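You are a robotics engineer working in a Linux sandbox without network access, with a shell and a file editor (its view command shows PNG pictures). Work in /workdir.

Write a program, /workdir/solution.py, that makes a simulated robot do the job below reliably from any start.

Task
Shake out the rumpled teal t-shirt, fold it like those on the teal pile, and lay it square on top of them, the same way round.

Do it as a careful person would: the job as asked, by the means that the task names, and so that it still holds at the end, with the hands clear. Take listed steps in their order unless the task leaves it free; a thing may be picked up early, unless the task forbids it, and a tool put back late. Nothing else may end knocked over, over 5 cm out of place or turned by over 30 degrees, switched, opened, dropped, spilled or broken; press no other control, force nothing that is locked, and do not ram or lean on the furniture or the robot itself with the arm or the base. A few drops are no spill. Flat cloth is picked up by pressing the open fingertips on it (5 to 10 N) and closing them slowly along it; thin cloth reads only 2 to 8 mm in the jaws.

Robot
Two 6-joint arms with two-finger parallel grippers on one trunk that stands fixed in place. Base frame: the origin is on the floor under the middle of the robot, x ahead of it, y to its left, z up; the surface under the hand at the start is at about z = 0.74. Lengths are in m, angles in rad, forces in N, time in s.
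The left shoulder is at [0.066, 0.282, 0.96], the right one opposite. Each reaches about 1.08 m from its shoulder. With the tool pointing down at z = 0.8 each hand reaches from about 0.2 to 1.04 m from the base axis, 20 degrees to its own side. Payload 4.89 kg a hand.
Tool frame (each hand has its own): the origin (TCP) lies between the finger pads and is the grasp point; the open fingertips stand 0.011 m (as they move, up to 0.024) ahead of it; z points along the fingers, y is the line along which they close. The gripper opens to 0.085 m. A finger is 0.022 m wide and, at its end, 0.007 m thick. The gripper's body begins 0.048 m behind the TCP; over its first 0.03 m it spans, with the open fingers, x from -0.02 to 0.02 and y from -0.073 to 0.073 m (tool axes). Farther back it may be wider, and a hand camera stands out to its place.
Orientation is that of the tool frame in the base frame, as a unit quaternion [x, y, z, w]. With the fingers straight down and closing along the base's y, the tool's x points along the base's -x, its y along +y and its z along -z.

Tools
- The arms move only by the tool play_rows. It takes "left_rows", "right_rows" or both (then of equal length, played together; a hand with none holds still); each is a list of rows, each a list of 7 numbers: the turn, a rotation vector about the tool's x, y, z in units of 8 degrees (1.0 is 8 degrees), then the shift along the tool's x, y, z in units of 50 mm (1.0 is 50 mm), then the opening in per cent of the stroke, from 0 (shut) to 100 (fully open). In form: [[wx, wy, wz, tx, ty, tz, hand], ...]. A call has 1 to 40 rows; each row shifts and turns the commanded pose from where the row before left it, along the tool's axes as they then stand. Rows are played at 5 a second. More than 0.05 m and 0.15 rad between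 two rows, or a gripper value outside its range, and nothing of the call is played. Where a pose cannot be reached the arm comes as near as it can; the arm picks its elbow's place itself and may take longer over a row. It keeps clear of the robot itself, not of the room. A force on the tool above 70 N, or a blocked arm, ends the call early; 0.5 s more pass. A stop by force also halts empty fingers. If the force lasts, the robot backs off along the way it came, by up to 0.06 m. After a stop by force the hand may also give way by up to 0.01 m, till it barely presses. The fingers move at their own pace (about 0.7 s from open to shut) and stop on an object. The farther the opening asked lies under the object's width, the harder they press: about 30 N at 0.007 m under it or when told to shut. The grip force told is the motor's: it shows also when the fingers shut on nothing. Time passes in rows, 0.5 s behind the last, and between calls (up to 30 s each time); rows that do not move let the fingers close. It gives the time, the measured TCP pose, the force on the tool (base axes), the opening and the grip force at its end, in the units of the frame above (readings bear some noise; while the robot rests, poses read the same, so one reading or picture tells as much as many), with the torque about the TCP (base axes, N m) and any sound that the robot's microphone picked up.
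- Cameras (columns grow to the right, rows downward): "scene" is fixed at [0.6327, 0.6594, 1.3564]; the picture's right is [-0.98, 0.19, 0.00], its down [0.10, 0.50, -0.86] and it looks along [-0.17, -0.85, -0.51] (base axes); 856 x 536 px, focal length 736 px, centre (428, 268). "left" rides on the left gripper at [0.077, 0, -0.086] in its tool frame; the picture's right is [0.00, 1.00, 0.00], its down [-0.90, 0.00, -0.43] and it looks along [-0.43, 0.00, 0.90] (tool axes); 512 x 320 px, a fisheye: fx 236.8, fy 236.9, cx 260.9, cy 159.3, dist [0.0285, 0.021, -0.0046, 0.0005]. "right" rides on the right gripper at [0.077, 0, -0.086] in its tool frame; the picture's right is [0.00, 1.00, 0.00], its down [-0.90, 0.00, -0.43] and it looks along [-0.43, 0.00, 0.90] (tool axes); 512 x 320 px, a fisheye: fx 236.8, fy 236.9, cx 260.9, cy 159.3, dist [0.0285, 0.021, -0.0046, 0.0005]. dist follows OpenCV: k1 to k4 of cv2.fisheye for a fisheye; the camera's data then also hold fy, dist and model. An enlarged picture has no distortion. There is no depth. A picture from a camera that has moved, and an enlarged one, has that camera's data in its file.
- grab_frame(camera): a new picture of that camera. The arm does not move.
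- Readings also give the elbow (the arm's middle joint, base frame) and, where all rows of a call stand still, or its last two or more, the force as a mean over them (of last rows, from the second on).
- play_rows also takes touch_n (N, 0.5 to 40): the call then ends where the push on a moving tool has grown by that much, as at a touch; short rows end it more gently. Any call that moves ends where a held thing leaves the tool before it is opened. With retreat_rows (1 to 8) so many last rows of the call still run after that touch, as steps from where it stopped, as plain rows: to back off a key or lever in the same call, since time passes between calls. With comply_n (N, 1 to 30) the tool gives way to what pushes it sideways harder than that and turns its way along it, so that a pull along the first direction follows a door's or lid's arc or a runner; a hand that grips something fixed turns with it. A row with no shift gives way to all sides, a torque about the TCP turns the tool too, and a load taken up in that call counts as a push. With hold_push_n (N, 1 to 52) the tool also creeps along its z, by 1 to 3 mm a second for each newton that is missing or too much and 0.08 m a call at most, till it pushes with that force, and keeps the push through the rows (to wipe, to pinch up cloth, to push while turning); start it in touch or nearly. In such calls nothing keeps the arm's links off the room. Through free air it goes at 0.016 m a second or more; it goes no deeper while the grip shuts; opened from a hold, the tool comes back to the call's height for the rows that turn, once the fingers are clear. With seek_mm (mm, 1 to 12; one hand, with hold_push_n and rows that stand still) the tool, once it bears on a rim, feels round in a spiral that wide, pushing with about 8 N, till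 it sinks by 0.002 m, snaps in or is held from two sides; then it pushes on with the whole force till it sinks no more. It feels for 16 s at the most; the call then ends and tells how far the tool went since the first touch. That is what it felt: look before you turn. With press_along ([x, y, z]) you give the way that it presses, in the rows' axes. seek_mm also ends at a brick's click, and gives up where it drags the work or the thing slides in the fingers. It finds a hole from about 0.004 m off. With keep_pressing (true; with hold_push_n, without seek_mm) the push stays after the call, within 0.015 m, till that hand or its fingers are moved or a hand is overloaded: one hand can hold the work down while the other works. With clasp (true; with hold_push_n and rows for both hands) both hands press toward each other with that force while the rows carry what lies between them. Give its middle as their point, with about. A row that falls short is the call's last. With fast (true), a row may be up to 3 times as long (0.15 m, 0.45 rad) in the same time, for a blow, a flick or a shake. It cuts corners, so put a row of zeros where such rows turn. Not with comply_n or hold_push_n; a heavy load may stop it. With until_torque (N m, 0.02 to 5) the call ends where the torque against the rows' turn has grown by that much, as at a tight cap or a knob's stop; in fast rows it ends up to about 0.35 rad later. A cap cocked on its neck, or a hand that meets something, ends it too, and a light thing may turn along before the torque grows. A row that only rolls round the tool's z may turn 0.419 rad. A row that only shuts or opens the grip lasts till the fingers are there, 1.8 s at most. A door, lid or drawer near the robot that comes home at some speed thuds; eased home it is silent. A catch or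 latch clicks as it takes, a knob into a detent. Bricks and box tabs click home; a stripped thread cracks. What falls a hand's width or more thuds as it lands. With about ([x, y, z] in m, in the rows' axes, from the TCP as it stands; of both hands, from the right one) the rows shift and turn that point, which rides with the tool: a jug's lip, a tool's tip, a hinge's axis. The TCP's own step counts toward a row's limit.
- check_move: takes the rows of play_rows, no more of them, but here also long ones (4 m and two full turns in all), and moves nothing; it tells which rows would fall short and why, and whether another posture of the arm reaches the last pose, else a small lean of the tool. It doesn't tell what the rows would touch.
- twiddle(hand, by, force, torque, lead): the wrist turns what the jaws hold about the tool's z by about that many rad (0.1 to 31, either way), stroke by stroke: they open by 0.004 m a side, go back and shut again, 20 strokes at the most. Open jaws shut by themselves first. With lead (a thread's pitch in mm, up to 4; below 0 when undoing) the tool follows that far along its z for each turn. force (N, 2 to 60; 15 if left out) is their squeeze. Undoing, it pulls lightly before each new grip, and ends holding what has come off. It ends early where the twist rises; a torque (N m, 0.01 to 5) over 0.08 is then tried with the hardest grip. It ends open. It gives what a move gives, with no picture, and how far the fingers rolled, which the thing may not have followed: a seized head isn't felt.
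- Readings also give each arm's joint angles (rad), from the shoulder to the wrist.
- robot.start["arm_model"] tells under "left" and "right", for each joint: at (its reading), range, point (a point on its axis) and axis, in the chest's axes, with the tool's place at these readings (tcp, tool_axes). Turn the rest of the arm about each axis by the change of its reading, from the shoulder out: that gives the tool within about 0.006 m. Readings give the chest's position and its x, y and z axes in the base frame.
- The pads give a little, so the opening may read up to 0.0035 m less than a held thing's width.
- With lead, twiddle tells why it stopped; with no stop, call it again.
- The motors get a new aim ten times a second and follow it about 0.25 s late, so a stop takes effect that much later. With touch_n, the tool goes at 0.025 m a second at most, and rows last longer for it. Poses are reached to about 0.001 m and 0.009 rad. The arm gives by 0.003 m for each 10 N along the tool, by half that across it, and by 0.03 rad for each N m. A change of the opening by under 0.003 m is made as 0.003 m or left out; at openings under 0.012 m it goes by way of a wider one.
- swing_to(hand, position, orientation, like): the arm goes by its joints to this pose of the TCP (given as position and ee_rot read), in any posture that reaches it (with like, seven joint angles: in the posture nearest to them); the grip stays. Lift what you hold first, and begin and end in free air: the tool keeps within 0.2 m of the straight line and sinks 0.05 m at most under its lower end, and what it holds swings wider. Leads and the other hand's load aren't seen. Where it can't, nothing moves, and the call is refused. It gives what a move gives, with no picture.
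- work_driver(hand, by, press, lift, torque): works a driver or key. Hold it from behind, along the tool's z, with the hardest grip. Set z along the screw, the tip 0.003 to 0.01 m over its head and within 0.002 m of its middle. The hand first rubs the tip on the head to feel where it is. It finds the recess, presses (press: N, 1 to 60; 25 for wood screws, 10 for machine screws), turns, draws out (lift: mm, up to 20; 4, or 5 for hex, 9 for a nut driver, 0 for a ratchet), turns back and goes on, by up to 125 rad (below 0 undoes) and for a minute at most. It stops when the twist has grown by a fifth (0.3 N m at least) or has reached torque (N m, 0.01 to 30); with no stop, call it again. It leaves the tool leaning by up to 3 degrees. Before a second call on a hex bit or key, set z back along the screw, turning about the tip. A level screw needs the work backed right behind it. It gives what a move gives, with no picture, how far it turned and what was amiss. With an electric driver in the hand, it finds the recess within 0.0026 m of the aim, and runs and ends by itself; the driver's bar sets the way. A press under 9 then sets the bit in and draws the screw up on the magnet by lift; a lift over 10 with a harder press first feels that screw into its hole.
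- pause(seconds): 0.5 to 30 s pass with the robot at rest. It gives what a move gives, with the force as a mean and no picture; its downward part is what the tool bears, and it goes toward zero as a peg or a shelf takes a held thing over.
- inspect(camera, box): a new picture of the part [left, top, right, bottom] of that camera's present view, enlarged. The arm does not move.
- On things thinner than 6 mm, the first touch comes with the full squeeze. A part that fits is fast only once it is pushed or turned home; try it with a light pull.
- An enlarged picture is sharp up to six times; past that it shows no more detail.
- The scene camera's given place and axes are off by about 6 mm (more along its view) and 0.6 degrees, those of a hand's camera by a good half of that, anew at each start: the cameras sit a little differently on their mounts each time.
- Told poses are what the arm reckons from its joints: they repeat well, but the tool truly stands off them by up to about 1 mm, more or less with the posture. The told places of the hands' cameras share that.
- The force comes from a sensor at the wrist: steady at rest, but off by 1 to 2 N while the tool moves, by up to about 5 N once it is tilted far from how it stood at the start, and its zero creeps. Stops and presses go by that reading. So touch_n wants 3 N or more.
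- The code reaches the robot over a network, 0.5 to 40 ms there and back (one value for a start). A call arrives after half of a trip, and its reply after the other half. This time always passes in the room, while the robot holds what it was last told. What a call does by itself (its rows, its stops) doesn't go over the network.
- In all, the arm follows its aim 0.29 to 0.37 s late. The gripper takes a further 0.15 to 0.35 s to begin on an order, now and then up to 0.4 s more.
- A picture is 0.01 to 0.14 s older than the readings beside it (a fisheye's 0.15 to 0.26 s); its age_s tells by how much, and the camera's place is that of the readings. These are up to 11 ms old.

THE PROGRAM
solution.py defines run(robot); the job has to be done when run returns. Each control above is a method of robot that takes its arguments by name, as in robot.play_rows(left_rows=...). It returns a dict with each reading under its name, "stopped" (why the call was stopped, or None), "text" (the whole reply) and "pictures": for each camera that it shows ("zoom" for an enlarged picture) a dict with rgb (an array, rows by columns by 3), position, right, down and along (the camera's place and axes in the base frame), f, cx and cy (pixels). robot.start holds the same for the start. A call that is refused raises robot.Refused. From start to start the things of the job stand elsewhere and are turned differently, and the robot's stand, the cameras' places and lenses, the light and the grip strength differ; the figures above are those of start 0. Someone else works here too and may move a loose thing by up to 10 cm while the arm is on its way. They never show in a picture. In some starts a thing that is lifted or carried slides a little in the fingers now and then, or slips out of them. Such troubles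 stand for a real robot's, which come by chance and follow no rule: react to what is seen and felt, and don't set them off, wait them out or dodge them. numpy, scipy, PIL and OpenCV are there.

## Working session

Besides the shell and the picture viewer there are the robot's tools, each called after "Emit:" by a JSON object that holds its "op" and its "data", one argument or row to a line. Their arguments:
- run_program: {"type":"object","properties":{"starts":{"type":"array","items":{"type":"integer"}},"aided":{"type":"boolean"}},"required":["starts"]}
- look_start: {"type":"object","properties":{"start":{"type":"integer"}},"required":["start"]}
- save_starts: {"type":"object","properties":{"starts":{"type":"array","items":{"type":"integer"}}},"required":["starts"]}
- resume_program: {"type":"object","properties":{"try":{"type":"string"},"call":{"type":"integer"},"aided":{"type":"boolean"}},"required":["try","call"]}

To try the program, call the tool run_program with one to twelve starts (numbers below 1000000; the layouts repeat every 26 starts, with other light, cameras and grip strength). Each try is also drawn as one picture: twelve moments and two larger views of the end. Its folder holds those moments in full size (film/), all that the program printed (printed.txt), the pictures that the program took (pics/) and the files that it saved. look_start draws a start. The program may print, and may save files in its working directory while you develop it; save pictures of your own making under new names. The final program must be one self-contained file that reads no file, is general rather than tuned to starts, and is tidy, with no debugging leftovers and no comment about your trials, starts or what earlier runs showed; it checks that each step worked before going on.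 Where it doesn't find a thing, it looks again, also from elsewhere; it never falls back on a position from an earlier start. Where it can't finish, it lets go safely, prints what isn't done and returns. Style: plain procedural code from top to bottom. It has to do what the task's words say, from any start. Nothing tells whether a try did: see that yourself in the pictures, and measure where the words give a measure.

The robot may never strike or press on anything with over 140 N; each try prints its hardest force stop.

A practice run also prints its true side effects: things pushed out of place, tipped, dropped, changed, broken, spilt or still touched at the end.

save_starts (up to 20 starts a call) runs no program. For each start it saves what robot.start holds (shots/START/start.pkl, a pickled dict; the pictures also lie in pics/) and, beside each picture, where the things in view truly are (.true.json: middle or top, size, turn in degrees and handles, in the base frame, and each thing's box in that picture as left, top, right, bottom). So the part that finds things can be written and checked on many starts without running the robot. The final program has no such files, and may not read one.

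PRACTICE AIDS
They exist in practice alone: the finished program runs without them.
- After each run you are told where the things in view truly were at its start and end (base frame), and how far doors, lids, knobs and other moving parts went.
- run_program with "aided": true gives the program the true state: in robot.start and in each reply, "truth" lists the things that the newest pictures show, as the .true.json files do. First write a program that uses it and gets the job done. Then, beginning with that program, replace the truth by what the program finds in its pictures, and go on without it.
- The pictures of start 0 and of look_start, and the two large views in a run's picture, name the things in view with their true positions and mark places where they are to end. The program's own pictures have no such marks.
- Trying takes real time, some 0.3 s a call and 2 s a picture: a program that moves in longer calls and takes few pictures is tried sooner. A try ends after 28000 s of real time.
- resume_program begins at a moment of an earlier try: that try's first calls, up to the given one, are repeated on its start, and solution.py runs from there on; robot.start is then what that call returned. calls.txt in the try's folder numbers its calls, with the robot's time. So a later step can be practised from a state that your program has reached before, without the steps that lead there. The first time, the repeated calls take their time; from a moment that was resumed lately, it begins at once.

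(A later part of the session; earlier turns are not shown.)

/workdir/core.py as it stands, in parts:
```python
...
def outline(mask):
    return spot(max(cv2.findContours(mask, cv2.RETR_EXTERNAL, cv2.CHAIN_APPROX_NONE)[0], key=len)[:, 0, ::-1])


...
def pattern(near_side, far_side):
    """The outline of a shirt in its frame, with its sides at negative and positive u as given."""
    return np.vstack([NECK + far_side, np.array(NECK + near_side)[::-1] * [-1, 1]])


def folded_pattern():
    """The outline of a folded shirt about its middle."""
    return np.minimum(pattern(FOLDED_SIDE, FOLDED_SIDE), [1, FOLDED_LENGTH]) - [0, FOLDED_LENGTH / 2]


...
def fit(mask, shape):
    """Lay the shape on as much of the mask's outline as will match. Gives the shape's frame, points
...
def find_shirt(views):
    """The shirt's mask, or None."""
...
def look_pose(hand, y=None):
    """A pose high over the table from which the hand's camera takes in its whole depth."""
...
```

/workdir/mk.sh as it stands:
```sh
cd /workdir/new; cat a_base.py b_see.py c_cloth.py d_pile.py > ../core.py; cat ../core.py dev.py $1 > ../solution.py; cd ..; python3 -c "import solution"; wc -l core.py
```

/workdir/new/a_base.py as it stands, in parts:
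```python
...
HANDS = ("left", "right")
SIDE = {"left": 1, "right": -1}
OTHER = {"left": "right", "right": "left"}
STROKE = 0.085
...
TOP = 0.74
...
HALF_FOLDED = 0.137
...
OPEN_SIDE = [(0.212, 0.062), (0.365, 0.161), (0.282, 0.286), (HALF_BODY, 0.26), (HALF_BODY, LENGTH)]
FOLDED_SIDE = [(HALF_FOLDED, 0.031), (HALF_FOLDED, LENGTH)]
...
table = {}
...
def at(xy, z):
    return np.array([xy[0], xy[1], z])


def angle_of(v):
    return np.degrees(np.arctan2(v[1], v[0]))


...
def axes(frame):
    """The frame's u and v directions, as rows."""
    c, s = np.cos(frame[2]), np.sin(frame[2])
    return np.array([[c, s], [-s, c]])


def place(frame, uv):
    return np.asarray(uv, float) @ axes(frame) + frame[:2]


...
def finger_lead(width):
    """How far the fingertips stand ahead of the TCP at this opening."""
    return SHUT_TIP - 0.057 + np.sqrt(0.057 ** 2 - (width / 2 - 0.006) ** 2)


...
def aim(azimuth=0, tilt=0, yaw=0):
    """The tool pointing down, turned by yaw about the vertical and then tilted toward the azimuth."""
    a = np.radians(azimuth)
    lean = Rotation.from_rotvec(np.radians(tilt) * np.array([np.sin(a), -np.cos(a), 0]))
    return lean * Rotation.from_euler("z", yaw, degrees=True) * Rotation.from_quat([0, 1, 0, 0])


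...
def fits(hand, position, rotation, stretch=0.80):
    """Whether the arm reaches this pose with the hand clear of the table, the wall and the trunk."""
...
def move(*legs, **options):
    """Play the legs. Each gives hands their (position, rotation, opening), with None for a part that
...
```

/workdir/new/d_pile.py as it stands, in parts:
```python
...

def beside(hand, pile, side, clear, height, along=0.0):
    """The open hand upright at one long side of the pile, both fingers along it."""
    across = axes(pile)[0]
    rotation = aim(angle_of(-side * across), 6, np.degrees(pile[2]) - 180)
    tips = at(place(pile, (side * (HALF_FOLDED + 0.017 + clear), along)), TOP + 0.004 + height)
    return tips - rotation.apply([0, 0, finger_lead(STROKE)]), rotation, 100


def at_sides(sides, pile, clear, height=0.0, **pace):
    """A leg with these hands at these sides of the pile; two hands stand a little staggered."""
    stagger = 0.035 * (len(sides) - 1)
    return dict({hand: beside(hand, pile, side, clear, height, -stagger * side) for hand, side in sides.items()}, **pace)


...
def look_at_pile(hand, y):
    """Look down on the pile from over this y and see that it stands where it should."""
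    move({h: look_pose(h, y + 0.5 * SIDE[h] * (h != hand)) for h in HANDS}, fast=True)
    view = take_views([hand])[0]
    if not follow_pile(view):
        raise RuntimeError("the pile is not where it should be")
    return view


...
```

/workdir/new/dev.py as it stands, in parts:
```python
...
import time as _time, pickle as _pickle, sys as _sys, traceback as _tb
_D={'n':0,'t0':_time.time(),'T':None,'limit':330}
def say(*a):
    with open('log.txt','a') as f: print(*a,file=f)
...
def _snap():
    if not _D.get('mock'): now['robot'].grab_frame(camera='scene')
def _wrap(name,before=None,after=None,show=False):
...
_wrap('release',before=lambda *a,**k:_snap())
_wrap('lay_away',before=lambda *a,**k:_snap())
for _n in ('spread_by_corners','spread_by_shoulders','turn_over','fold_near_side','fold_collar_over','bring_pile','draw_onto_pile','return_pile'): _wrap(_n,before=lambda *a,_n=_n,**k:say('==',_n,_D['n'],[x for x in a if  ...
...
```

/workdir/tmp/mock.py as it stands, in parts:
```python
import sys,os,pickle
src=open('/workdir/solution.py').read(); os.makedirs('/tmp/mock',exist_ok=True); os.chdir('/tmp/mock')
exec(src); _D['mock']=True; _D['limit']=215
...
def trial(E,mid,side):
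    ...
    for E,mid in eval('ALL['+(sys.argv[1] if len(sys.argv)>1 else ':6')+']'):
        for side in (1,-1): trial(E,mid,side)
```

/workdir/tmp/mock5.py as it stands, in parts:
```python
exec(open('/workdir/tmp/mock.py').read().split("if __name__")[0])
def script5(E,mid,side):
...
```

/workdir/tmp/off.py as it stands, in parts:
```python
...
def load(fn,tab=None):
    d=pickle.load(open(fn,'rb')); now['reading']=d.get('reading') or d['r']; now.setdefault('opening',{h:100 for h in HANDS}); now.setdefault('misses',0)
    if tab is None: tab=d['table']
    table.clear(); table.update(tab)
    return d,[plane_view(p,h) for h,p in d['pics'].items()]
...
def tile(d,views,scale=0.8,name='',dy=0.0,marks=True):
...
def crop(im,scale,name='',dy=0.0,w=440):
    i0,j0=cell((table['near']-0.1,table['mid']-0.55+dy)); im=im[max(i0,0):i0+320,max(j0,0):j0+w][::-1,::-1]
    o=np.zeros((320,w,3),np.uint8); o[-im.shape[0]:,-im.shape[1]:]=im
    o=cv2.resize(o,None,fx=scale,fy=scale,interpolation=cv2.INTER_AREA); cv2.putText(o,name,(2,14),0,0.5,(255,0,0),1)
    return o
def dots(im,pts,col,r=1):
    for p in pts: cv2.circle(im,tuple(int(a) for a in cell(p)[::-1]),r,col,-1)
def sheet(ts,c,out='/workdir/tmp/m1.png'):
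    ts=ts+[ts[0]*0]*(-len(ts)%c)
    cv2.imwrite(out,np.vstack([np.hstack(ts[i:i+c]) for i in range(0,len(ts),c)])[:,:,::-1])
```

```bash
cd /workdir && python3 - <<'EOF'
p='new/d_pile.py'; s=open(p).read()
old=s[s.index('def beside('):s.index('def at_sides(')]
new='''def beside(hand, pile, side, clear, height, along):
    """The open hand nearly upright at one long side of the pile, both fingers along it."""
    tips = at(place(pile, (side * (HALF_FOLDED + 0.017 + clear), along)), TOP + 0.004 + height)
    for tilt in (*range(6, 31, 2), 6):
        rotation = aim(angle_of(-side * axes(pile)[0]), tilt, np.degrees(pile[2]) - 180)
        position = tips + rotation.apply([0, 0, -finger_lead(STROKE)]) + [0, 0, 0.0002 * (tilt - 6)]
        if fits(hand, position, rotation, 0.808):
            break
    return position, rotation, 100


'''
s=s.replace(old,new).replace("stagger = 0.035 *","stagger = 0.045 *")
s=s.replace("move({h: look_pose(h, y + 0.5 * SIDE[h] * (h != hand)) for h in HANDS}, fast=True)",
 "other = OTHER[hand]\n    move({hand: look_pose(hand, y), other: look_pose(other, SIDE[other] * max(SIDE[other] * y + 0.5, 0))}, fast=True)")
open(p,'w').write(s)
p='new/dev.py'; s=open(p).read()
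s=s.replace("'limit':330","'limit':265")
s=s.replace("_wrap('lay_away',before","_wrap('look',after=lambda *a:_snap()); _wrap('look_at_pile',after=lambda *a:(_snap(),say('   pile',table['pile'])))\n_wrap('lay_away',before")
open(p,'w').write(s)
p='tmp/mock.py'; s=open(p).read()
s=s.replace("os.makedirs('/tmp/mock',exist_ok=True); os.chdir('/tmp/mock')","DIR='/tmp/mock/'+(sys.argv[1] if len(sys.argv)>1 else 'x').replace(':','_'); os.makedirs(DIR,exist_ok=True); os.chdir(DIR)")
s=s.replace("for side in (1,-1): trial(E,mid,side)","trial(E,mid,1 if round(E*100+mid*100)%2 else -1)")
open(p,'w').write(s)
EOF
sh mk.sh; (python3 tmp/mock.py 0:8 > tmp/o1.txt & python3 tmp/mock.py 8:16 > tmp/o2.txt; wait); cat tmp/o1.txt tmp/o2.txt | cut -c1-250
```

```text
1023 core.py
0.44 0.12 -1 t 193 calls 139 spread_by_c spread_by_s turn_over turn_over fold_near_s fold_collar bring_pile draw_onto_p return_pile
     2 ('release<fold_collar_over74', 'r', 'far', [0.73, 0.37, 0.87], 0.824, 0.99)
0.44 -0.17 1 t 185 calls 129 spread_by_c spread_by_s turn_over fold_near_s fold_collar bring_pile draw_onto_p return_pile
0.54 0.03 1 t 179 calls 129 spread_by_c spread_by_s turn_over fold_near_s fold_collar bring_pile draw_onto_p return_pile
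     1 ('come_down_beside<turn_pile103', 'gap', 0.135)
0.49 0.19 -1 t 192 calls 139 spread_by_c spread_by_s turn_over turn_over fold_near_s fold_collar bring_pile draw_onto_p return_pile
0.29 -0.02 1 t 181 calls 129 spread_by_c spread_by_s turn_over fold_near_s fold_collar bring_pile draw_onto_p return_pile
0.19 0.17 -1 t 190 calls 139 spread_by_c spread_by_s turn_over turn_over fold_near_s fold_collar bring_pile draw_onto_p return_pile
     1 ('release<fold_collar_over74', 'r', 'far', [0.66, 0.43, 0.87], 0.822, 0.99)
0.44 -0.02 -1 t 196 calls 139 spread_by_c spread_by_s turn_over turn_over fold_near_s fold_collar bring_pile draw_onto_p return_pile
0.44 0.03 1 t 181 calls 129 spread_by_c spread_by_s turn_over fold_near_s fold_collar bring_pile draw_onto_p return_pile
     2 ('release<fold_collar_over64', 'r', 'far', [0.73, 0.37, 0.87], 0.824, 0.99)
0.49 -0.02 1 t 181 calls 129 spread_by_c spread_by_s turn_over fold_near_s fold_collar bring_pile draw_onto_p return_pile
0.49 0.08 1 t 179 calls 129 spread_by_c spread_by_s turn_over fold_near_s fold_collar bring_pile draw_onto_p return_pile
0.39 -0.02 1 t 181 calls 129 spread_by_c spread_by_s turn_over fold_near_s fold_collar bring_pile draw_onto_p return_pile
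0.39 0.03 -1 t 195 calls 139 spread_by_c spread_by_s turn_over turn_over fold_near_s fold_collar bring_pile draw_onto_p return_pile
     2 ('release<fold_collar_over74', 'r', 'far', [0.73, 0.37, 0.87], 0.824, 0.99)
0.39 0.08 1 t 179 calls 129 spread_by_c spread_by_s turn_over fold_near_s fold_collar bring_pile draw_onto_p return_pile
     2 ('release<fold_collar_over64', 'r', 'far', [0.73, 0.37, 0.87], 0.824, 0.99)
0.34 0.03 1 t 181 calls 129 spread_by_c spread_by_s turn_over fold_near_s fold_collar bring_pile draw_onto_p return_pile
     2 ('release<fold_collar_over64', 'r', 'far', [0.73, 0.37, 0.87], 0.824, 0.99)
0.34 0.08 -1 t 194 calls 139 spread_by_c spread_by_s turn_over turn_over fold_near_s fold_collar bring_pile draw_onto_p return_pile
     2 ('release<fold_collar_over74', 'r', 'far', [0.73, 0.37, 0.87], 0.824, 0.99)
0.29 0.08 1 t 179 calls 129 spread_by_c spread_by_s turn_over fold_near_s fold_collar bring_pile draw_onto_p return_pile
     2 ('release<fold_collar_over64', 'r', 'far', [0.73, 0.37, 0.87], 0.824, 0.99)
```

Emit:
{"op": "run_program", "data": {
  "starts": [0,3,9,13,17,22],
  "aided": true
}}

```text
start 0: the program ran to its end; ended at 266 s after 138 calls; force stops 0; side effects: crew tee is still touched; picture: runs/019_start0/film.png
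truly, at the start (base frame, m): teal t-shirt middle [0.628, -0.004, 0.785], its own corners (two of the hem, then the upper outer ends) [[0.626, -0.016, 0.795], [0.713, 0.008, 0.741], [0.65, -0.018, 0.741], [0.625, 0.122, 0.741]], the middle of its top edge [0.632, 0.034, 0.744], 13% lying open
truly, at the end (base frame, m): teal t-shirt middle [0.805, 0.015, 0.79], its own corners (two of the hem, then the upper outer ends) [[0.43, -0.013, 0.745], [0.648, 0.385, 0.744], [0.983, 0.154, 0.768], [0.885, -0.216, 0.81]], the middle of its top edge [0.87, -0.08, 0.909], 60% lying open

start 3: the program ran to its end; ended at 266 s after 145 calls; force stops 0; side effects: crew tee is still touched; picture: runs/019_start3/film.png
truly, at the start (base frame, m): teal t-shirt middle [0.716, 0.117, 0.785], its own corners (two of the hem, then the upper outer ends) [[0.717, 0.105, 0.795], [0.797, 0.148, 0.741], [0.741, 0.108, 0.741], [0.686, 0.239, 0.741]], the middle of its top edge [0.711, 0.156, 0.744], 13% lying open
truly, at the end (base frame, m): teal t-shirt middle [0.868, 0.001, 0.801], its own corners (two of the hem, then the upper outer ends) [[0.535, 0.0, 0.752], [0.723, 0.326, 0.743], [0.991, 0.131, 0.761], [0.874, -0.125, 0.852]], the middle of its top edge [0.924, -0.092, 0.943], 53% lying open; folded teal t-shirt middle [0.741, -0.384, 0.769], turned -89.0 degrees; folded teal t-shirt middle [0.758, -0.379, 0.749], turned -91.0 degrees

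start 9: the program ran to its end; ended at 266 s after 132 calls; force stops 0; side effects: crew tee is still touched; picture: runs/019_start9/film.png
truly, at the start (base frame, m): teal t-shirt middle [0.38, 0.178, 0.785], its own corners (two of the hem, then the upper outer ends) [[0.38, 0.166, 0.795], [0.463, 0.203, 0.741], [0.405, 0.167, 0.741], [0.358, 0.302, 0.741]], the middle of its top edge [0.378, 0.217, 0.744], 13% lying open
truly, at the end (base frame, m): teal t-shirt middle [0.639, -0.008, 0.83], its own corners (two of the hem, then the upper outer ends) [[0.53, 0.349, 0.742], [0.361, -0.006, 0.758], [0.682, -0.233, 0.938], [0.738, 0.1, 0.761]], the middle of its top edge [0.661, -0.074, 0.984], 45% lying open; folded teal t-shirt middle [0.458, -0.379, 0.749], turned -91.0 degrees; folded teal t-shirt middle [0.441, -0.384, 0.769], turned -89.0 degrees

start 13: the program ran to its end; ended at 95 s after 129 calls; force stops 0; side effects: none; picture: runs/019_start13/film.png
truly, at the start (base frame, m): teal t-shirt middle [0.525, -0.085, 0.785], its own corners (two of the hem, then the upper outer ends) [[0.528, -0.097, 0.795], [0.602, -0.045, 0.741], [0.551, -0.091, 0.741], [0.482, 0.033, 0.741]], the middle of its top edge [0.517, -0.047, 0.744], 13% lying open; folded teal t-shirt middle [0.541, -0.584, 0.769], turned -89.0 degrees; folded teal t-shirt middle [0.558, -0.579, 0.749], turned -91.0 degrees
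truly, at the end (base frame, m): teal t-shirt middle [0.763, 0.011, 0.751], its own corners (two of the hem, then the upper outer ends) [[0.832, -0.327, 0.754], [0.638, -0.276, 0.745], [0.628, 0.209, 0.742], [0.576, 0.105, 0.742]], the middle of its top edge [0.866, 0.308, 0.744], 43% lying open
Not done: the shirt is not folded: the cloth's edge is not where it was expected

start 17: the program ran to its end; ended at 36 s after 103 calls; force stops 0; side effects: none; picture: runs/019_start17/film.png
truly, at the start (base frame, m): teal t-shirt middle [0.723, -0.039, 0.785], its own corners (two of the hem, then the upper outer ends) [[0.723, -0.051, 0.795], [0.808, -0.021, 0.741], [0.747, -0.052, 0.741], [0.712, 0.086, 0.741]], the middle of its top edge [0.725, -0.001, 0.744], 13% lying open
truly, at the end (base frame, m): teal t-shirt middle [0.723, -0.039, 0.785], its own corners (two of the hem, then the upper outer ends) [[0.723, -0.051, 0.795], [0.808, -0.021, 0.741], [0.747, -0.052, 0.741], [0.712, 0.086, 0.741]], the middle of its top edge [0.725, -0.001, 0.744], 13% lying open
Not done: the shirt is not folded: the cloth's edge is not where it was expected

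start 22: the program ran to its end; ended at 134 s after 141 calls; force stops 0; side effects: none; picture: runs/019_start22/film.png
truly, at the start (base frame, m): teal t-shirt middle [0.704, -0.235, 0.785], its own corners (two of the hem, then the upper outer ends) [[0.702, -0.247, 0.795], [0.789, -0.222, 0.741], [0.727, -0.249, 0.741], [0.699, -0.11, 0.741]], the middle of its top edge [0.707, -0.197, 0.744], 13% lying open; folded teal t-shirt middle [0.691, -0.734, 0.769], turned -89.0 degrees; folded teal t-shirt middle [0.708, -0.729, 0.749], turned -91.0 degrees
truly, at the end (base frame, m): teal t-shirt middle [0.843, -0.087, 0.745], its own corners (two of the hem, then the upper outer ends) [[0.606, 0.203, 0.742], [0.949, 0.21, 0.746], [0.882, -0.215, 0.754], [0.573, -0.265, 0.75]], the middle of its top edge [0.931, -0.379, 0.742], 79% lying open
Not done: the shirt is not folded: a place is out of reach
```

```bash
cd /workdir; for s in 0 3 9 13 17 22; do echo "##### $s"; grep -E "^(==|->|!!|   fit|   print|   over|   tigh|   trail|   folded|      >|      STOP)" runs/019_start$s/log.txt | grep -v "fit folded" | sed 's/np.float64//g' | cut -c1-200 | awk '!seen[$0]++ || /^(==|->)/' | head -36; done
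```

```text
##### 0
   print_area 0.0
   fit 16 [ 0.623 -0.133  0.483] all 0.15 neck 0.48 | sh 0.00 sl 0.50 seam 0.50 hem 0.50 | sh 0.92 sl 0.00 seam 0.00 hem 0.00
== spread_by_corners 11 ['left']
   trail (array([0.5825, 0.145 ]), array([0.2838197 , 0.95887767]), (0.5471112349125984))
   trail (array([0.57 , 0.255]), array([-0.34696722, -0.93787726]), (0.8218595655239093))
-> spread
   fit 16 [ 0.607  0.272 -2.282] all 0.49 neck 0.83 | sh 0.97 sl 0.55 seam 0.00 hem 0.00 | sh 0.58 sl 0.78 seam 0.82 hem 0.00
== spread_by_shoulders 34 []
      STOP stopped in row 12 (left hand): the force on the tool changed by as much as was asked; the commanded pose now l
   tighten 0.587335115006721
-> spread
   fit 16 [ 0.801 -0.257  0.001] all 0.53 neck 0.80 | sh 0.75 sl 0.90 seam 0.96 hem 0.60 | sh 0.60 sl 0.00 seam 0.00 hem 0.58
== turn_over 55 [0.175]
      STOP stopped in row 8 (left hand): the force on the tool changed by as much as was asked; the commanded pose now li
   tighten 0.624625444597205
-> spread
   print_area 0.007050000000000001
   fit 16 [ 0.782 -0.297  0.014] all 0.55 neck 0.89 | sh 0.93 sl 0.94 seam 0.86 hem 0.67 | sh 0.70 sl 0.00 seam 0.00 hem 0.67
== turn_over 68 [0.147]
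   tighten 0.6382742532134753
-> far side in
   fit 13 [ 0.825 -0.285 -0.009] all 0.69 neck 0.73 | sh 0.93 sl 0.63 seam 0.01 hem 0.85 | sh 0.67 sl 0.50 seam 0.50 hem 0.96
   fit 16 [ 0.813 -0.283  0.02 ] all 0.47 neck 0.84 | sh 0.84 sl 0.51 seam 0.83 hem 0.80 | sh 0.52 sl 0.00 seam 0.00 hem 0.64
== turn_over 81 [0.175]
   tighten 0.6305046205137135
-> spread
   print_area 0.00775625
   fit 16 [ 0.771 -0.308 -0.017] all 0.37 neck 0.86 | sh 0.75 sl 0.24 seam 0.94 hem 0.29 | sh 0.77 sl 0.00 seam 0.00 hem 0.16
== spread_by_shoulders 94 []
      STOP stopped in row 16 (left hand): the force on the tool changed by as much as was asked; the commanded pose now l
   tighten 0.616856564020045
-> spread
   print_area 0.0004375
   fit 16 [ 0.957 -0.312  0.324] all 0.28 neck 0.00 | sh 0.00 sl 0.00 seam 0.98 hem 0.96 | sh 0.00 sl 0.00 seam 0.17 hem 0.35
== spread_by_corners 117 ['left']
   trail (array([ 0.59  , -0.1425]), array([0.05986586, 0.99820643]), (0.7976035137913184))
##### 3
   print_area 0.0
   fit 16 [0.723 0.249 3.045] all 0.11 neck 0.72 | sh 0.32 sl 0.00 seam 0.00 hem 0.00 | sh 0.07 sl 0.50 seam 0.50 hem 0.00
== spread_by_shoulders 9 []
!! next_step the cloth's edge is not where it was expected [('spread_by_shoulders', 709), ('shoulder_spots', 697), ('edge', 328)]
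   fit 16 [0.728 0.247 3.053] all 0.11 neck 0.74 | sh 0.29 sl 0.00 seam 0.00 hem 0.00 | sh 0.12 sl 0.50 seam 0.50 hem 0.00
== spread_by_shoulders 13 []
   fit 16 [0.724 0.249 3.039] all 0.11 neck 0.72 | sh 0.31 sl 0.00 seam 0.00 hem 0.00 | sh 0.08 sl 0.50 seam 0.50 hem 0.00
== spread_by_shoulders 17 []
   fit 16 [0.73  0.247 3.051] all 0.11 neck 0.78 | sh 0.27 sl 0.00 seam 0.00 hem 0.00 | sh 0.14 sl 0.50 seam 0.50 hem 0.00
== spread_by_shoulders 21 []
   fit 16 [0.734 0.    0.631] all 0.15 neck 0.48 | sh 0.00 sl 0.50 seam 0.50 hem 0.50 | sh 0.89 sl 0.00 seam 0.00 hem 0.00
== spread_by_corners 27 ['left']
   trail (array([0.55  , 0.0975]), array([0.16183   , 0.98681865]), (0.6758422955766455))
-> spread
   fit 16 [ 0.718  0.454 -2.465] all 0.38 neck 0.86 | sh 0.41 sl 0.06 seam 0.00 hem 0.00 | sh 0.96 sl 0.93 seam 0.47 hem 0.02
== spread_by_shoulders 42 []
      STOP stopped in row 16 (left hand): the force on the tool changed by as much as was asked; the commanded pose now l
   tighten 0.6264860504178421
-> spread
   fit 16 [ 0.854 -0.164  0.035] all 0.36 neck 0.79 | sh 0.86 sl 0.94 seam 0.02 hem 0.05 | sh 0.45 sl 0.00 seam 0.00 hem 0.60
== spread_by_shoulders 63 []
      STOP stopped in row 16 (right hand): the force on the tool changed by as much as was asked; the commanded pose now 
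   tighten 0.6201605518971334
-> spread
   fit 16 [ 1.092 -0.042  0.482] all 0.28 neck 0.04 | sh 0.66 sl 0.84 seam 0.66 hem 0.00 | sh 0.00 sl 0.00 seam 0.00 hem 0.00
== spread_by_corners 86 ['right']
   trail (array([0.6 , 0.08]), array([-0.05535492, -0.99846674]), (0.7468486985530922))
-> spread
   print_area 0.0016625000000000001
   fit 16 [ 0.689  0.027 -0.923] all 0.34 neck 0.73 | sh 0.95 sl 0.88 seam 0.00 hem 0.00 | sh 0.94 sl 0.25 seam 0.00 hem 0.00
== spread_by_shoulders 101 []
      STOP stopped in row 14 (left hand): the force on the tool changed by as much as was asked; the commanded pose now l
   tighten 0.6092996846064725
-> spread
   print_area 0.005262500000000001
   fit 16 [ 0.701  0.028 -0.814] all 0.23 neck 0.21 | sh 0.95 sl 0.62 seam 0.03 hem 0.00 | sh 0.64 sl 0.11 seam 0.00 hem 0.00
##### 9
   print_area 0.0
   fit 16 [0.394 0.057 0.626] all 0.18 neck 0.48 | sh 0.00 sl 0.50 seam 0.50 hem 0.50 | sh 0.94 sl 0.00 seam 0.00 hem 0.50
== spread_by_corners 11 ['left']
   trail (array([0.395 , 0.0875]), array([0.25239359, 0.96762466]), (0.6734698665927326))
-> spread
   fit 16 [ 0.467  0.445 -2.473] all 0.31 neck 0.85 | sh 0.47 sl 0.16 seam 0.00 hem 0.00 | sh 0.94 sl 0.84 seam 0.02 hem 0.00
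== spread_by_shoulders 26 []
      STOP stopped in row 18 (right hand): the force on the tool changed by as much as was asked; the commanded pose now 
   tighten 0.6373710536987296
-> spread
   fit 16 [ 0.638 -0.178  0.085] all 0.45 neck 0.74 | sh 0.88 sl 0.92 seam 0.14 hem 0.47 | sh 0.67 sl 0.00 seam 0.00 hem 0.74
== spread_by_shoulders 47 []
      STOP stopped in row 16 (right hand): the force on the tool changed by as much as was asked; the commanded pose now 
   tighten 0.6191240837888016
-> spread
   print_area 0.00654375
   fit 16 [ 0.659 -0.197  0.058] all 0.36 neck 0.42 | sh 0.68 sl 0.73 seam 0.64 hem 0.55 | sh 0.15 sl 0.00 seam 0.00 hem 0.37
== spread_by_corners 70 ['right']
   trail (array([0.5125, 0.22  ]), array([ 0.02502225, -0.99968689]), (0.7492892609006675))
-> spread
   fit 16 [ 0.461 -0.066 -0.749] all 0.43 neck 0.84 | sh 0.97 sl 0.86 seam 0.73 hem 0.00 | sh 0.98 sl 0.01 seam 0.00 hem 0.00
== spread_by_shoulders 85 []
      STOP stopped in row 15 (right hand): the force on the tool changed by as much as was asked; the commanded pose now 
   tighten 0.6160123177097725
-> spread
   fit 16 [ 0.768 -0.051  0.456] all 0.25 neck 0.19 | sh 0.94 sl 0.54 seam 0.46 hem 0.00 | sh 0.00 sl 0.00 seam 0.13 hem 0.00
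== spread_by_corners 108 ['left']
   trail (array([ 0.5175, -0.1125]), array([0.04151757, 0.99913777]), (0.8653704922234534))
-> spread
   fit 16 [ 0.566 -0.148 -0.567] all 0.28 neck 0.91 | sh 0.86 sl 0.59 seam 0.11 hem 0.11 | sh 0.84 sl 0.00 seam 0.00 hem 0.00
== spread_by_shoulders 123 []
##### 13
   print_area 0.0
   fit 16 [ 0.57  -0.207  0.833] all 0.18 neck 0.49 | sh 0.00 sl 0.00 seam 0.50 hem 0.50 | sh 0.92 sl 0.00 seam 0.00 hem 0.50
== spread_by_corners 11 ['left']
   trail (array([ 0.465 , -0.1075]), array([0.12645224, 0.9919727 ]), (0.664606279161457))
-> spread
   fit 16 [ 0.604  0.244 -2.506] all 0.27 neck 0.53 | sh 0.00 sl 0.12 seam 0.00 hem 0.00 | sh 0.92 sl 0.80 seam 0.13 hem 0.00
== spread_by_corners 28 ['left']
   trail (array([ 0.4925, -0.2   ]), array([0.22121708, 0.97522459]), (0.7546537753986154))
-> spread
   fit 16 [ 0.777  0.307 -2.742] all 0.16 neck 0.79 | sh 0.15 sl 0.00 seam 0.00 hem 0.00 | sh 0.51 sl 0.18 seam 0.07 hem 0.09
== spread_by_shoulders 43 []
!! next_step the cloth's edge is not where it was expected [('spread_by_shoulders', 709), ('shoulder_spots', 697), ('edge', 328)]
   fit 16 [ 0.796  0.31  -2.748] all 0.17 neck 0.79 | sh 0.16 sl 0.00 seam 0.00 hem 0.00 | sh 0.54 sl 0.20 seam 0.07 hem 0.20
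== spread_by_shoulders 47 []
   fit 16 [ 0.796  0.31  -2.749] all 0.17 neck 0.78 | sh 0.16 sl 0.00 seam 0.00 hem 0.00 | sh 0.54 sl 0.20 seam 0.06 hem 0.19
== spread_by_shoulders 51 []
   fit 16 [ 0.796  0.311 -2.75 ] all 0.17 neck 0.77 | sh 0.15 sl 0.00 seam 0.00 hem 0.00 | sh 0.54 sl 0.20 seam 0.06 hem 0.21
== spread_by_shoulders 55 []
   fit 16 [ 0.795  0.31  -2.747] all 0.17 neck 0.78 | sh 0.16 sl 0.00 seam 0.00 hem 0.00 | sh 0.53 sl 0.19 seam 0.06 hem 0.20
== spread_by_shoulders 59 []
   fit 16 [ 0.795  0.31  -2.747] all 0.17 neck 0.77 | sh 0.16 sl 0.00 seam 0.00 hem 0.00 | sh 0.53 sl 0.19 seam 0.07 hem 0.19
== spread_by_shoulders 63 []
   fit 16 [ 0.795  0.31  -2.747] all 0.17 neck 0.77 | sh 0.16 sl 0.00 seam 0.00 hem 0.00 | sh 0.53 sl 0.19 seam 0.07 hem 0.21
== spread_by_shoulders 67 []
   fit 16 [ 0.796  0.311 -2.753] all 0.17 neck 0.76 | sh 0.14 sl 0.00 seam 0.00 hem 0.00 | sh 0.55 sl 0.19 seam 0.06 hem 0.21
== spread_by_shoulders 71 []
   fit 16 [ 0.796  0.31  -2.751] all 0.17 neck 0.77 | sh 0.15 sl 0.00 seam 0.00 hem 0.00 | sh 0.54 sl 0.20 seam 0.07 hem 0.20
== spread_by_shoulders 75 []
   fit 16 [ 0.796  0.31  -2.749] all 0.17 neck 0.77 | sh 0.15 sl 0.00 seam 0.00 hem 0.00 | sh 0.54 sl 0.20 seam 0.07 hem 0.21
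== spread_by_shoulders 79 []
   fit 16 [ 0.794  0.31  -2.746] all 0.17 neck 0.79 | sh 0.17 sl 0.00 seam 0.00 hem 0.00 | sh 0.53 sl 0.20 seam 0.08 hem 0.21
== spread_by_shoulders 83 []
   fit 16 [ 0.796  0.309 -2.752] all 0.17 neck 0.78 | sh 0.16 sl 0.00 seam 0.00 hem 0.00 | sh 0.54 sl 0.19 seam 0.06 hem 0.19
== spread_by_shoulders 87 []
   fit 16 [ 0.796  0.309 -2.757] all 0.17 neck 0.75 | sh 0.13 sl 0.00 seam 0.00 hem 0.00 | sh 0.55 sl 0.20 seam 0.05 hem 0.18
== spread_by_shoulders 91 []
##### 17
   print_area 0.0
   fit 16 [0.762 0.082 2.891] all 0.13 neck 0.80 | sh 0.29 sl 0.00 seam 0.00 hem 0.00 | sh 0.15 sl 0.50 seam 0.50 hem 0.50
== spread_by_shoulders 9 []
!! next_step the cloth's edge is not where it was expected [('spread_by_shoulders', 709), ('shoulder_spots', 697), ('edge', 328)]
   fit 16 [0.761 0.081 2.89 ] all 0.13 neck 0.82 | sh 0.30 sl 0.00 seam 0.00 hem 0.00 | sh 0.15 sl 0.50 seam 0.50 hem 0.50
== spread_by_shoulders 13 []
   fit 16 [0.759 0.083 2.889] all 0.13 neck 0.79 | sh 0.32 sl 0.00 seam 0.00 hem 0.00 | sh 0.11 sl 0.50 seam 0.50 hem 0.50
== spread_by_shoulders 17 []
   fit 16 [0.76  0.082 2.895] all 0.13 neck 0.80 | sh 0.30 sl 0.00 seam 0.00 hem 0.00 | sh 0.13 sl 0.50 seam 0.50 hem 0.50
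== spread_by_shoulders 21 []
   fit 16 [0.76  0.082 2.893] all 0.13 neck 0.80 | sh 0.31 sl 0.00 seam 0.00 hem 0.00 | sh 0.13 sl 0.50 seam 0.50 hem 0.50
== spread_by_shoulders 25 []
   fit 16 [0.76  0.082 2.889] all 0.13 neck 0.82 | sh 0.31 sl 0.00 seam 0.00 hem 0.00 | sh 0.14 sl 0.50 seam 0.50 hem 0.50
== spread_by_shoulders 29 []
   fit 16 [0.762 0.081 2.895] all 0.13 neck 0.82 | sh 0.29 sl 0.00 seam 0.00 hem 0.00 | sh 0.16 sl 0.50 seam 0.50 hem 0.50
== spread_by_shoulders 33 []
   fit 16 [0.759 0.081 2.89 ] all 0.13 neck 0.80 | sh 0.32 sl 0.00 seam 0.00 hem 0.00 | sh 0.13 sl 0.50 seam 0.50 hem 0.50
== spread_by_shoulders 37 []
   fit 16 [0.762 0.081 2.895] all 0.13 neck 0.83 | sh 0.30 sl 0.00 seam 0.00 hem 0.00 | sh 0.16 sl 0.50 seam 0.50 hem 0.50
== spread_by_shoulders 41 []
   fit 16 [0.759 0.083 2.902] all 0.13 neck 0.83 | sh 0.32 sl 0.00 seam 0.00 hem 0.00 | sh 0.13 sl 0.50 seam 0.50 hem 0.50
== spread_by_shoulders 45 []
   fit 16 [0.761 0.082 2.892] all 0.13 neck 0.81 | sh 0.30 sl 0.00 seam 0.00 hem 0.00 | sh 0.14 sl 0.50 seam 0.50 hem 0.50
== spread_by_shoulders 49 []
   fit 16 [0.76  0.082 2.891] all 0.13 neck 0.80 | sh 0.31 sl 0.00 seam 0.00 hem 0.00 | sh 0.13 sl 0.50 seam 0.50 hem 0.50
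== spread_by_shoulders 53 []
   fit 16 [0.76  0.082 2.893] all 0.13 neck 0.81 | sh 0.31 sl 0.00 seam 0.00 hem 0.00 | sh 0.15 sl 0.50 seam 0.50 hem 0.50
== spread_by_shoulders 57 []
   fit 16 [0.761 0.081 2.892] all 0.13 neck 0.83 | sh 0.30 sl 0.00 seam 0.00 hem 0.00 | sh 0.14 sl 0.50 seam 0.50 hem 0.50
== spread_by_shoulders 61 []
   fit 16 [0.76  0.082 2.892] all 0.13 neck 0.80 | sh 0.30 sl 0.00 seam 0.00 hem 0.00 | sh 0.14 sl 0.50 seam 0.50 hem 0.50
== spread_by_shoulders 65 []
   fit 16 [0.76  0.082 2.898] all 0.13 neck 0.81 | sh 0.30 sl 0.00 seam 0.00 hem 0.00 | sh 0.14 sl 0.50 seam 0.50 hem 0.50
== spread_by_shoulders 69 []
   fit 16 [0.758 0.086 2.885] all 0.13 neck 0.81 | sh 0.33 sl 0.00 seam 0.00 hem 0.00 | sh 0.12 sl 0.50 seam 0.50 hem 0.50
== spread_by_shoulders 73 []
##### 22
   print_area 0.0
   fit 16 [ 0.702 -0.361  0.468] all 0.15 neck 0.49 | sh 0.00 sl 0.50 seam 0.50 hem 0.50 | sh 0.94 sl 0.00 seam 0.00 hem 0.00
== spread_by_corners 11 ['left']
   trail (array([0.62 , 0.125]), array([0.21956444, 0.975598  ]), (0.5300574490656031))
      > right hand out of reach, approached as far as the arm can: row 6 (row 6: joint 3 at its end (1 is at the shoulder); short by 0.008 m and 0.0 rad)
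   trail (array([0.6625, 0.05  ]), array([-0.10528463, -0.99444213]), (0.7889847542741808))
-> spread
   fit 16 [ 0.665  0.083 -2.368] all 0.46 neck 0.81 | sh 0.84 sl 0.21 seam 0.00 hem 0.00 | sh 0.96 sl 0.90 seam 0.74 hem 0.06
== spread_by_shoulders 34 []
      STOP stopped in row 8 (right hand): the force on the tool changed by as much as was asked; the commanded pose now l
   tighten 0.5593907969553907
-> spread
   fit 16 [ 0.92 -0.39  0.09] all 0.29 neck 0.73 | sh 0.80 sl 0.85 seam 0.00 hem 0.13 | sh 0.10 sl 0.00 seam 0.00 hem 0.12
== spread_by_shoulders 55 []
!! next_step a place is out of reach [('spread_by_shoulders', 714), ('pinch', 548), ('pinch_poses', 540)]
   fit 16 [ 0.928 -0.388  0.099] all 0.30 neck 0.72 | sh 0.83 sl 0.86 seam 0.00 hem 0.11 | sh 0.18 sl 0.00 seam 0.00 hem 0.16
== spread_by_shoulders 59 []
   fit 16 [ 0.928 -0.392  0.087] all 0.30 neck 0.71 | sh 0.75 sl 0.87 seam 0.00 hem 0.15 | sh 0.12 sl 0.00 seam 0.00 hem 0.16
== spread_by_shoulders 63 []
   fit 16 [ 0.928 -0.392  0.086] all 0.30 neck 0.71 | sh 0.74 sl 0.86 seam 0.00 hem 0.15 | sh 0.11 sl 0.00 seam 0.00 hem 0.17
== spread_by_shoulders 67 []
   fit 16 [ 0.928 -0.389  0.096] all 0.30 neck 0.72 | sh 0.83 sl 0.87 seam 0.00 hem 0.11 | sh 0.18 sl 0.00 seam 0.00 hem 0.18
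== spread_by_shoulders 71 []
   fit 16 [ 0.928 -0.391  0.089] all 0.29 neck 0.71 | sh 0.77 sl 0.86 seam 0.00 hem 0.14 | sh 0.12 sl 0.00 seam 0.00 hem 0.17
== spread_by_shoulders 75 []
   fit 16 [ 0.928 -0.389  0.095] all 0.29 neck 0.72 | sh 0.82 sl 0.86 seam 0.00 hem 0.11 | sh 0.16 sl 0.00 seam 0.00 hem 0.16
== spread_by_shoulders 79 []
   fit 16 [ 0.928 -0.391  0.088] all 0.30 neck 0.71 | sh 0.76 sl 0.86 seam 0.00 hem 0.16 | sh 0.13 sl 0.00 seam 0.00 hem 0.17
== spread_by_shoulders 83 []
   fit 16 [ 0.928 -0.392  0.088] all 0.30 neck 0.71 | sh 0.74 sl 0.86 seam 0.00 hem 0.15 | sh 0.12 sl 0.00 seam 0.00 hem 0.17
== spread_by_shoulders 87 []
   fit 16 [ 0.928 -0.391  0.088] all 0.30 neck 0.72 | sh 0.76 sl 0.86 seam 0.00 hem 0.14 | sh 0.14 sl 0.00 seam 0.00 hem 0.17
== spread_by_shoulders 91 []
   fit 16 [ 0.929 -0.39   0.091] all 0.30 neck 0.73 | sh 0.78 sl 0.87 seam 0.00 hem 0.15 | sh 0.12 sl 0.00 seam 0.00 hem 0.17
== spread_by_shoulders 95 []
   fit 16 [ 0.928 -0.389  0.094] all 0.29 neck 0.71 | sh 0.81 sl 0.86 seam 0.00 hem 0.12 | sh 0.16 sl 0.00 seam 0.00 hem 0.17
```

```bash
cd /workdir && cat > tmp/sh.py <<'EOF'
"""sh.py SCALE COLS run:start:n:n...  (n omitted: all two-camera looks after the survey, without repeats)"""
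exec(open('/workdir/tmp/off.py').read())
scale=float(sys.argv[1]); c=int(sys.argv[2]); ts=[]; FIT=os.environ.get('FIT','')
for a in sys.argv[3:]:
    run,st,*ns=a.split(':'); fs=sorted(glob.glob(f'runs/{run}_start{st}/*_look.pkl'))
    if ns and ns[0]!='all': fs=[f for f in fs if int(f[-12:-9]) in map(int,ns)]
    else: fs=fs[2:]
    last=None
    for fn in fs:
        d=pickle.load(open(fn,'rb'))
        if not ns and len(d['pics'])<2: continue
        k=np.array(d['T']['own_corners']) if d['T'] else None
        if not ns and last is not None and k is not None and np.abs(k-last).max()<0.005: continue
        last=k
        d,vs=load(fn); im=tile(d,vs)
        if FIT:
            m=find_shirt(vs)
            if m is not None:
                dots(im,outline(m)[::2],(0,0,255),0)
                if FIT!='m':
                    P={'o':pattern(OPEN_SIDE,OPEN_SIDE),'h':pattern(OPEN_SIDE,FOLDED_SIDE),'s':pattern(FOLDED_SIDE,FOLDED_SIDE),'f':folded_pattern()}[FIT]
                    f,q,hit=fit(m,P)
                    for w,g in zip(place(f,q),np.nan_to_num(hit)): dots(im,[w],(255,int(255*g),0))
        ts.append(crop(im,scale,f'{st}:{fn[-12:-9]}',float(os.environ.get('DY',0))))
sheet(ts,c)
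EOF
python3 tmp/sh.py 0.72 6 019:0 019:3 019:9 019:13 019:22
```

```text
(no output)
```

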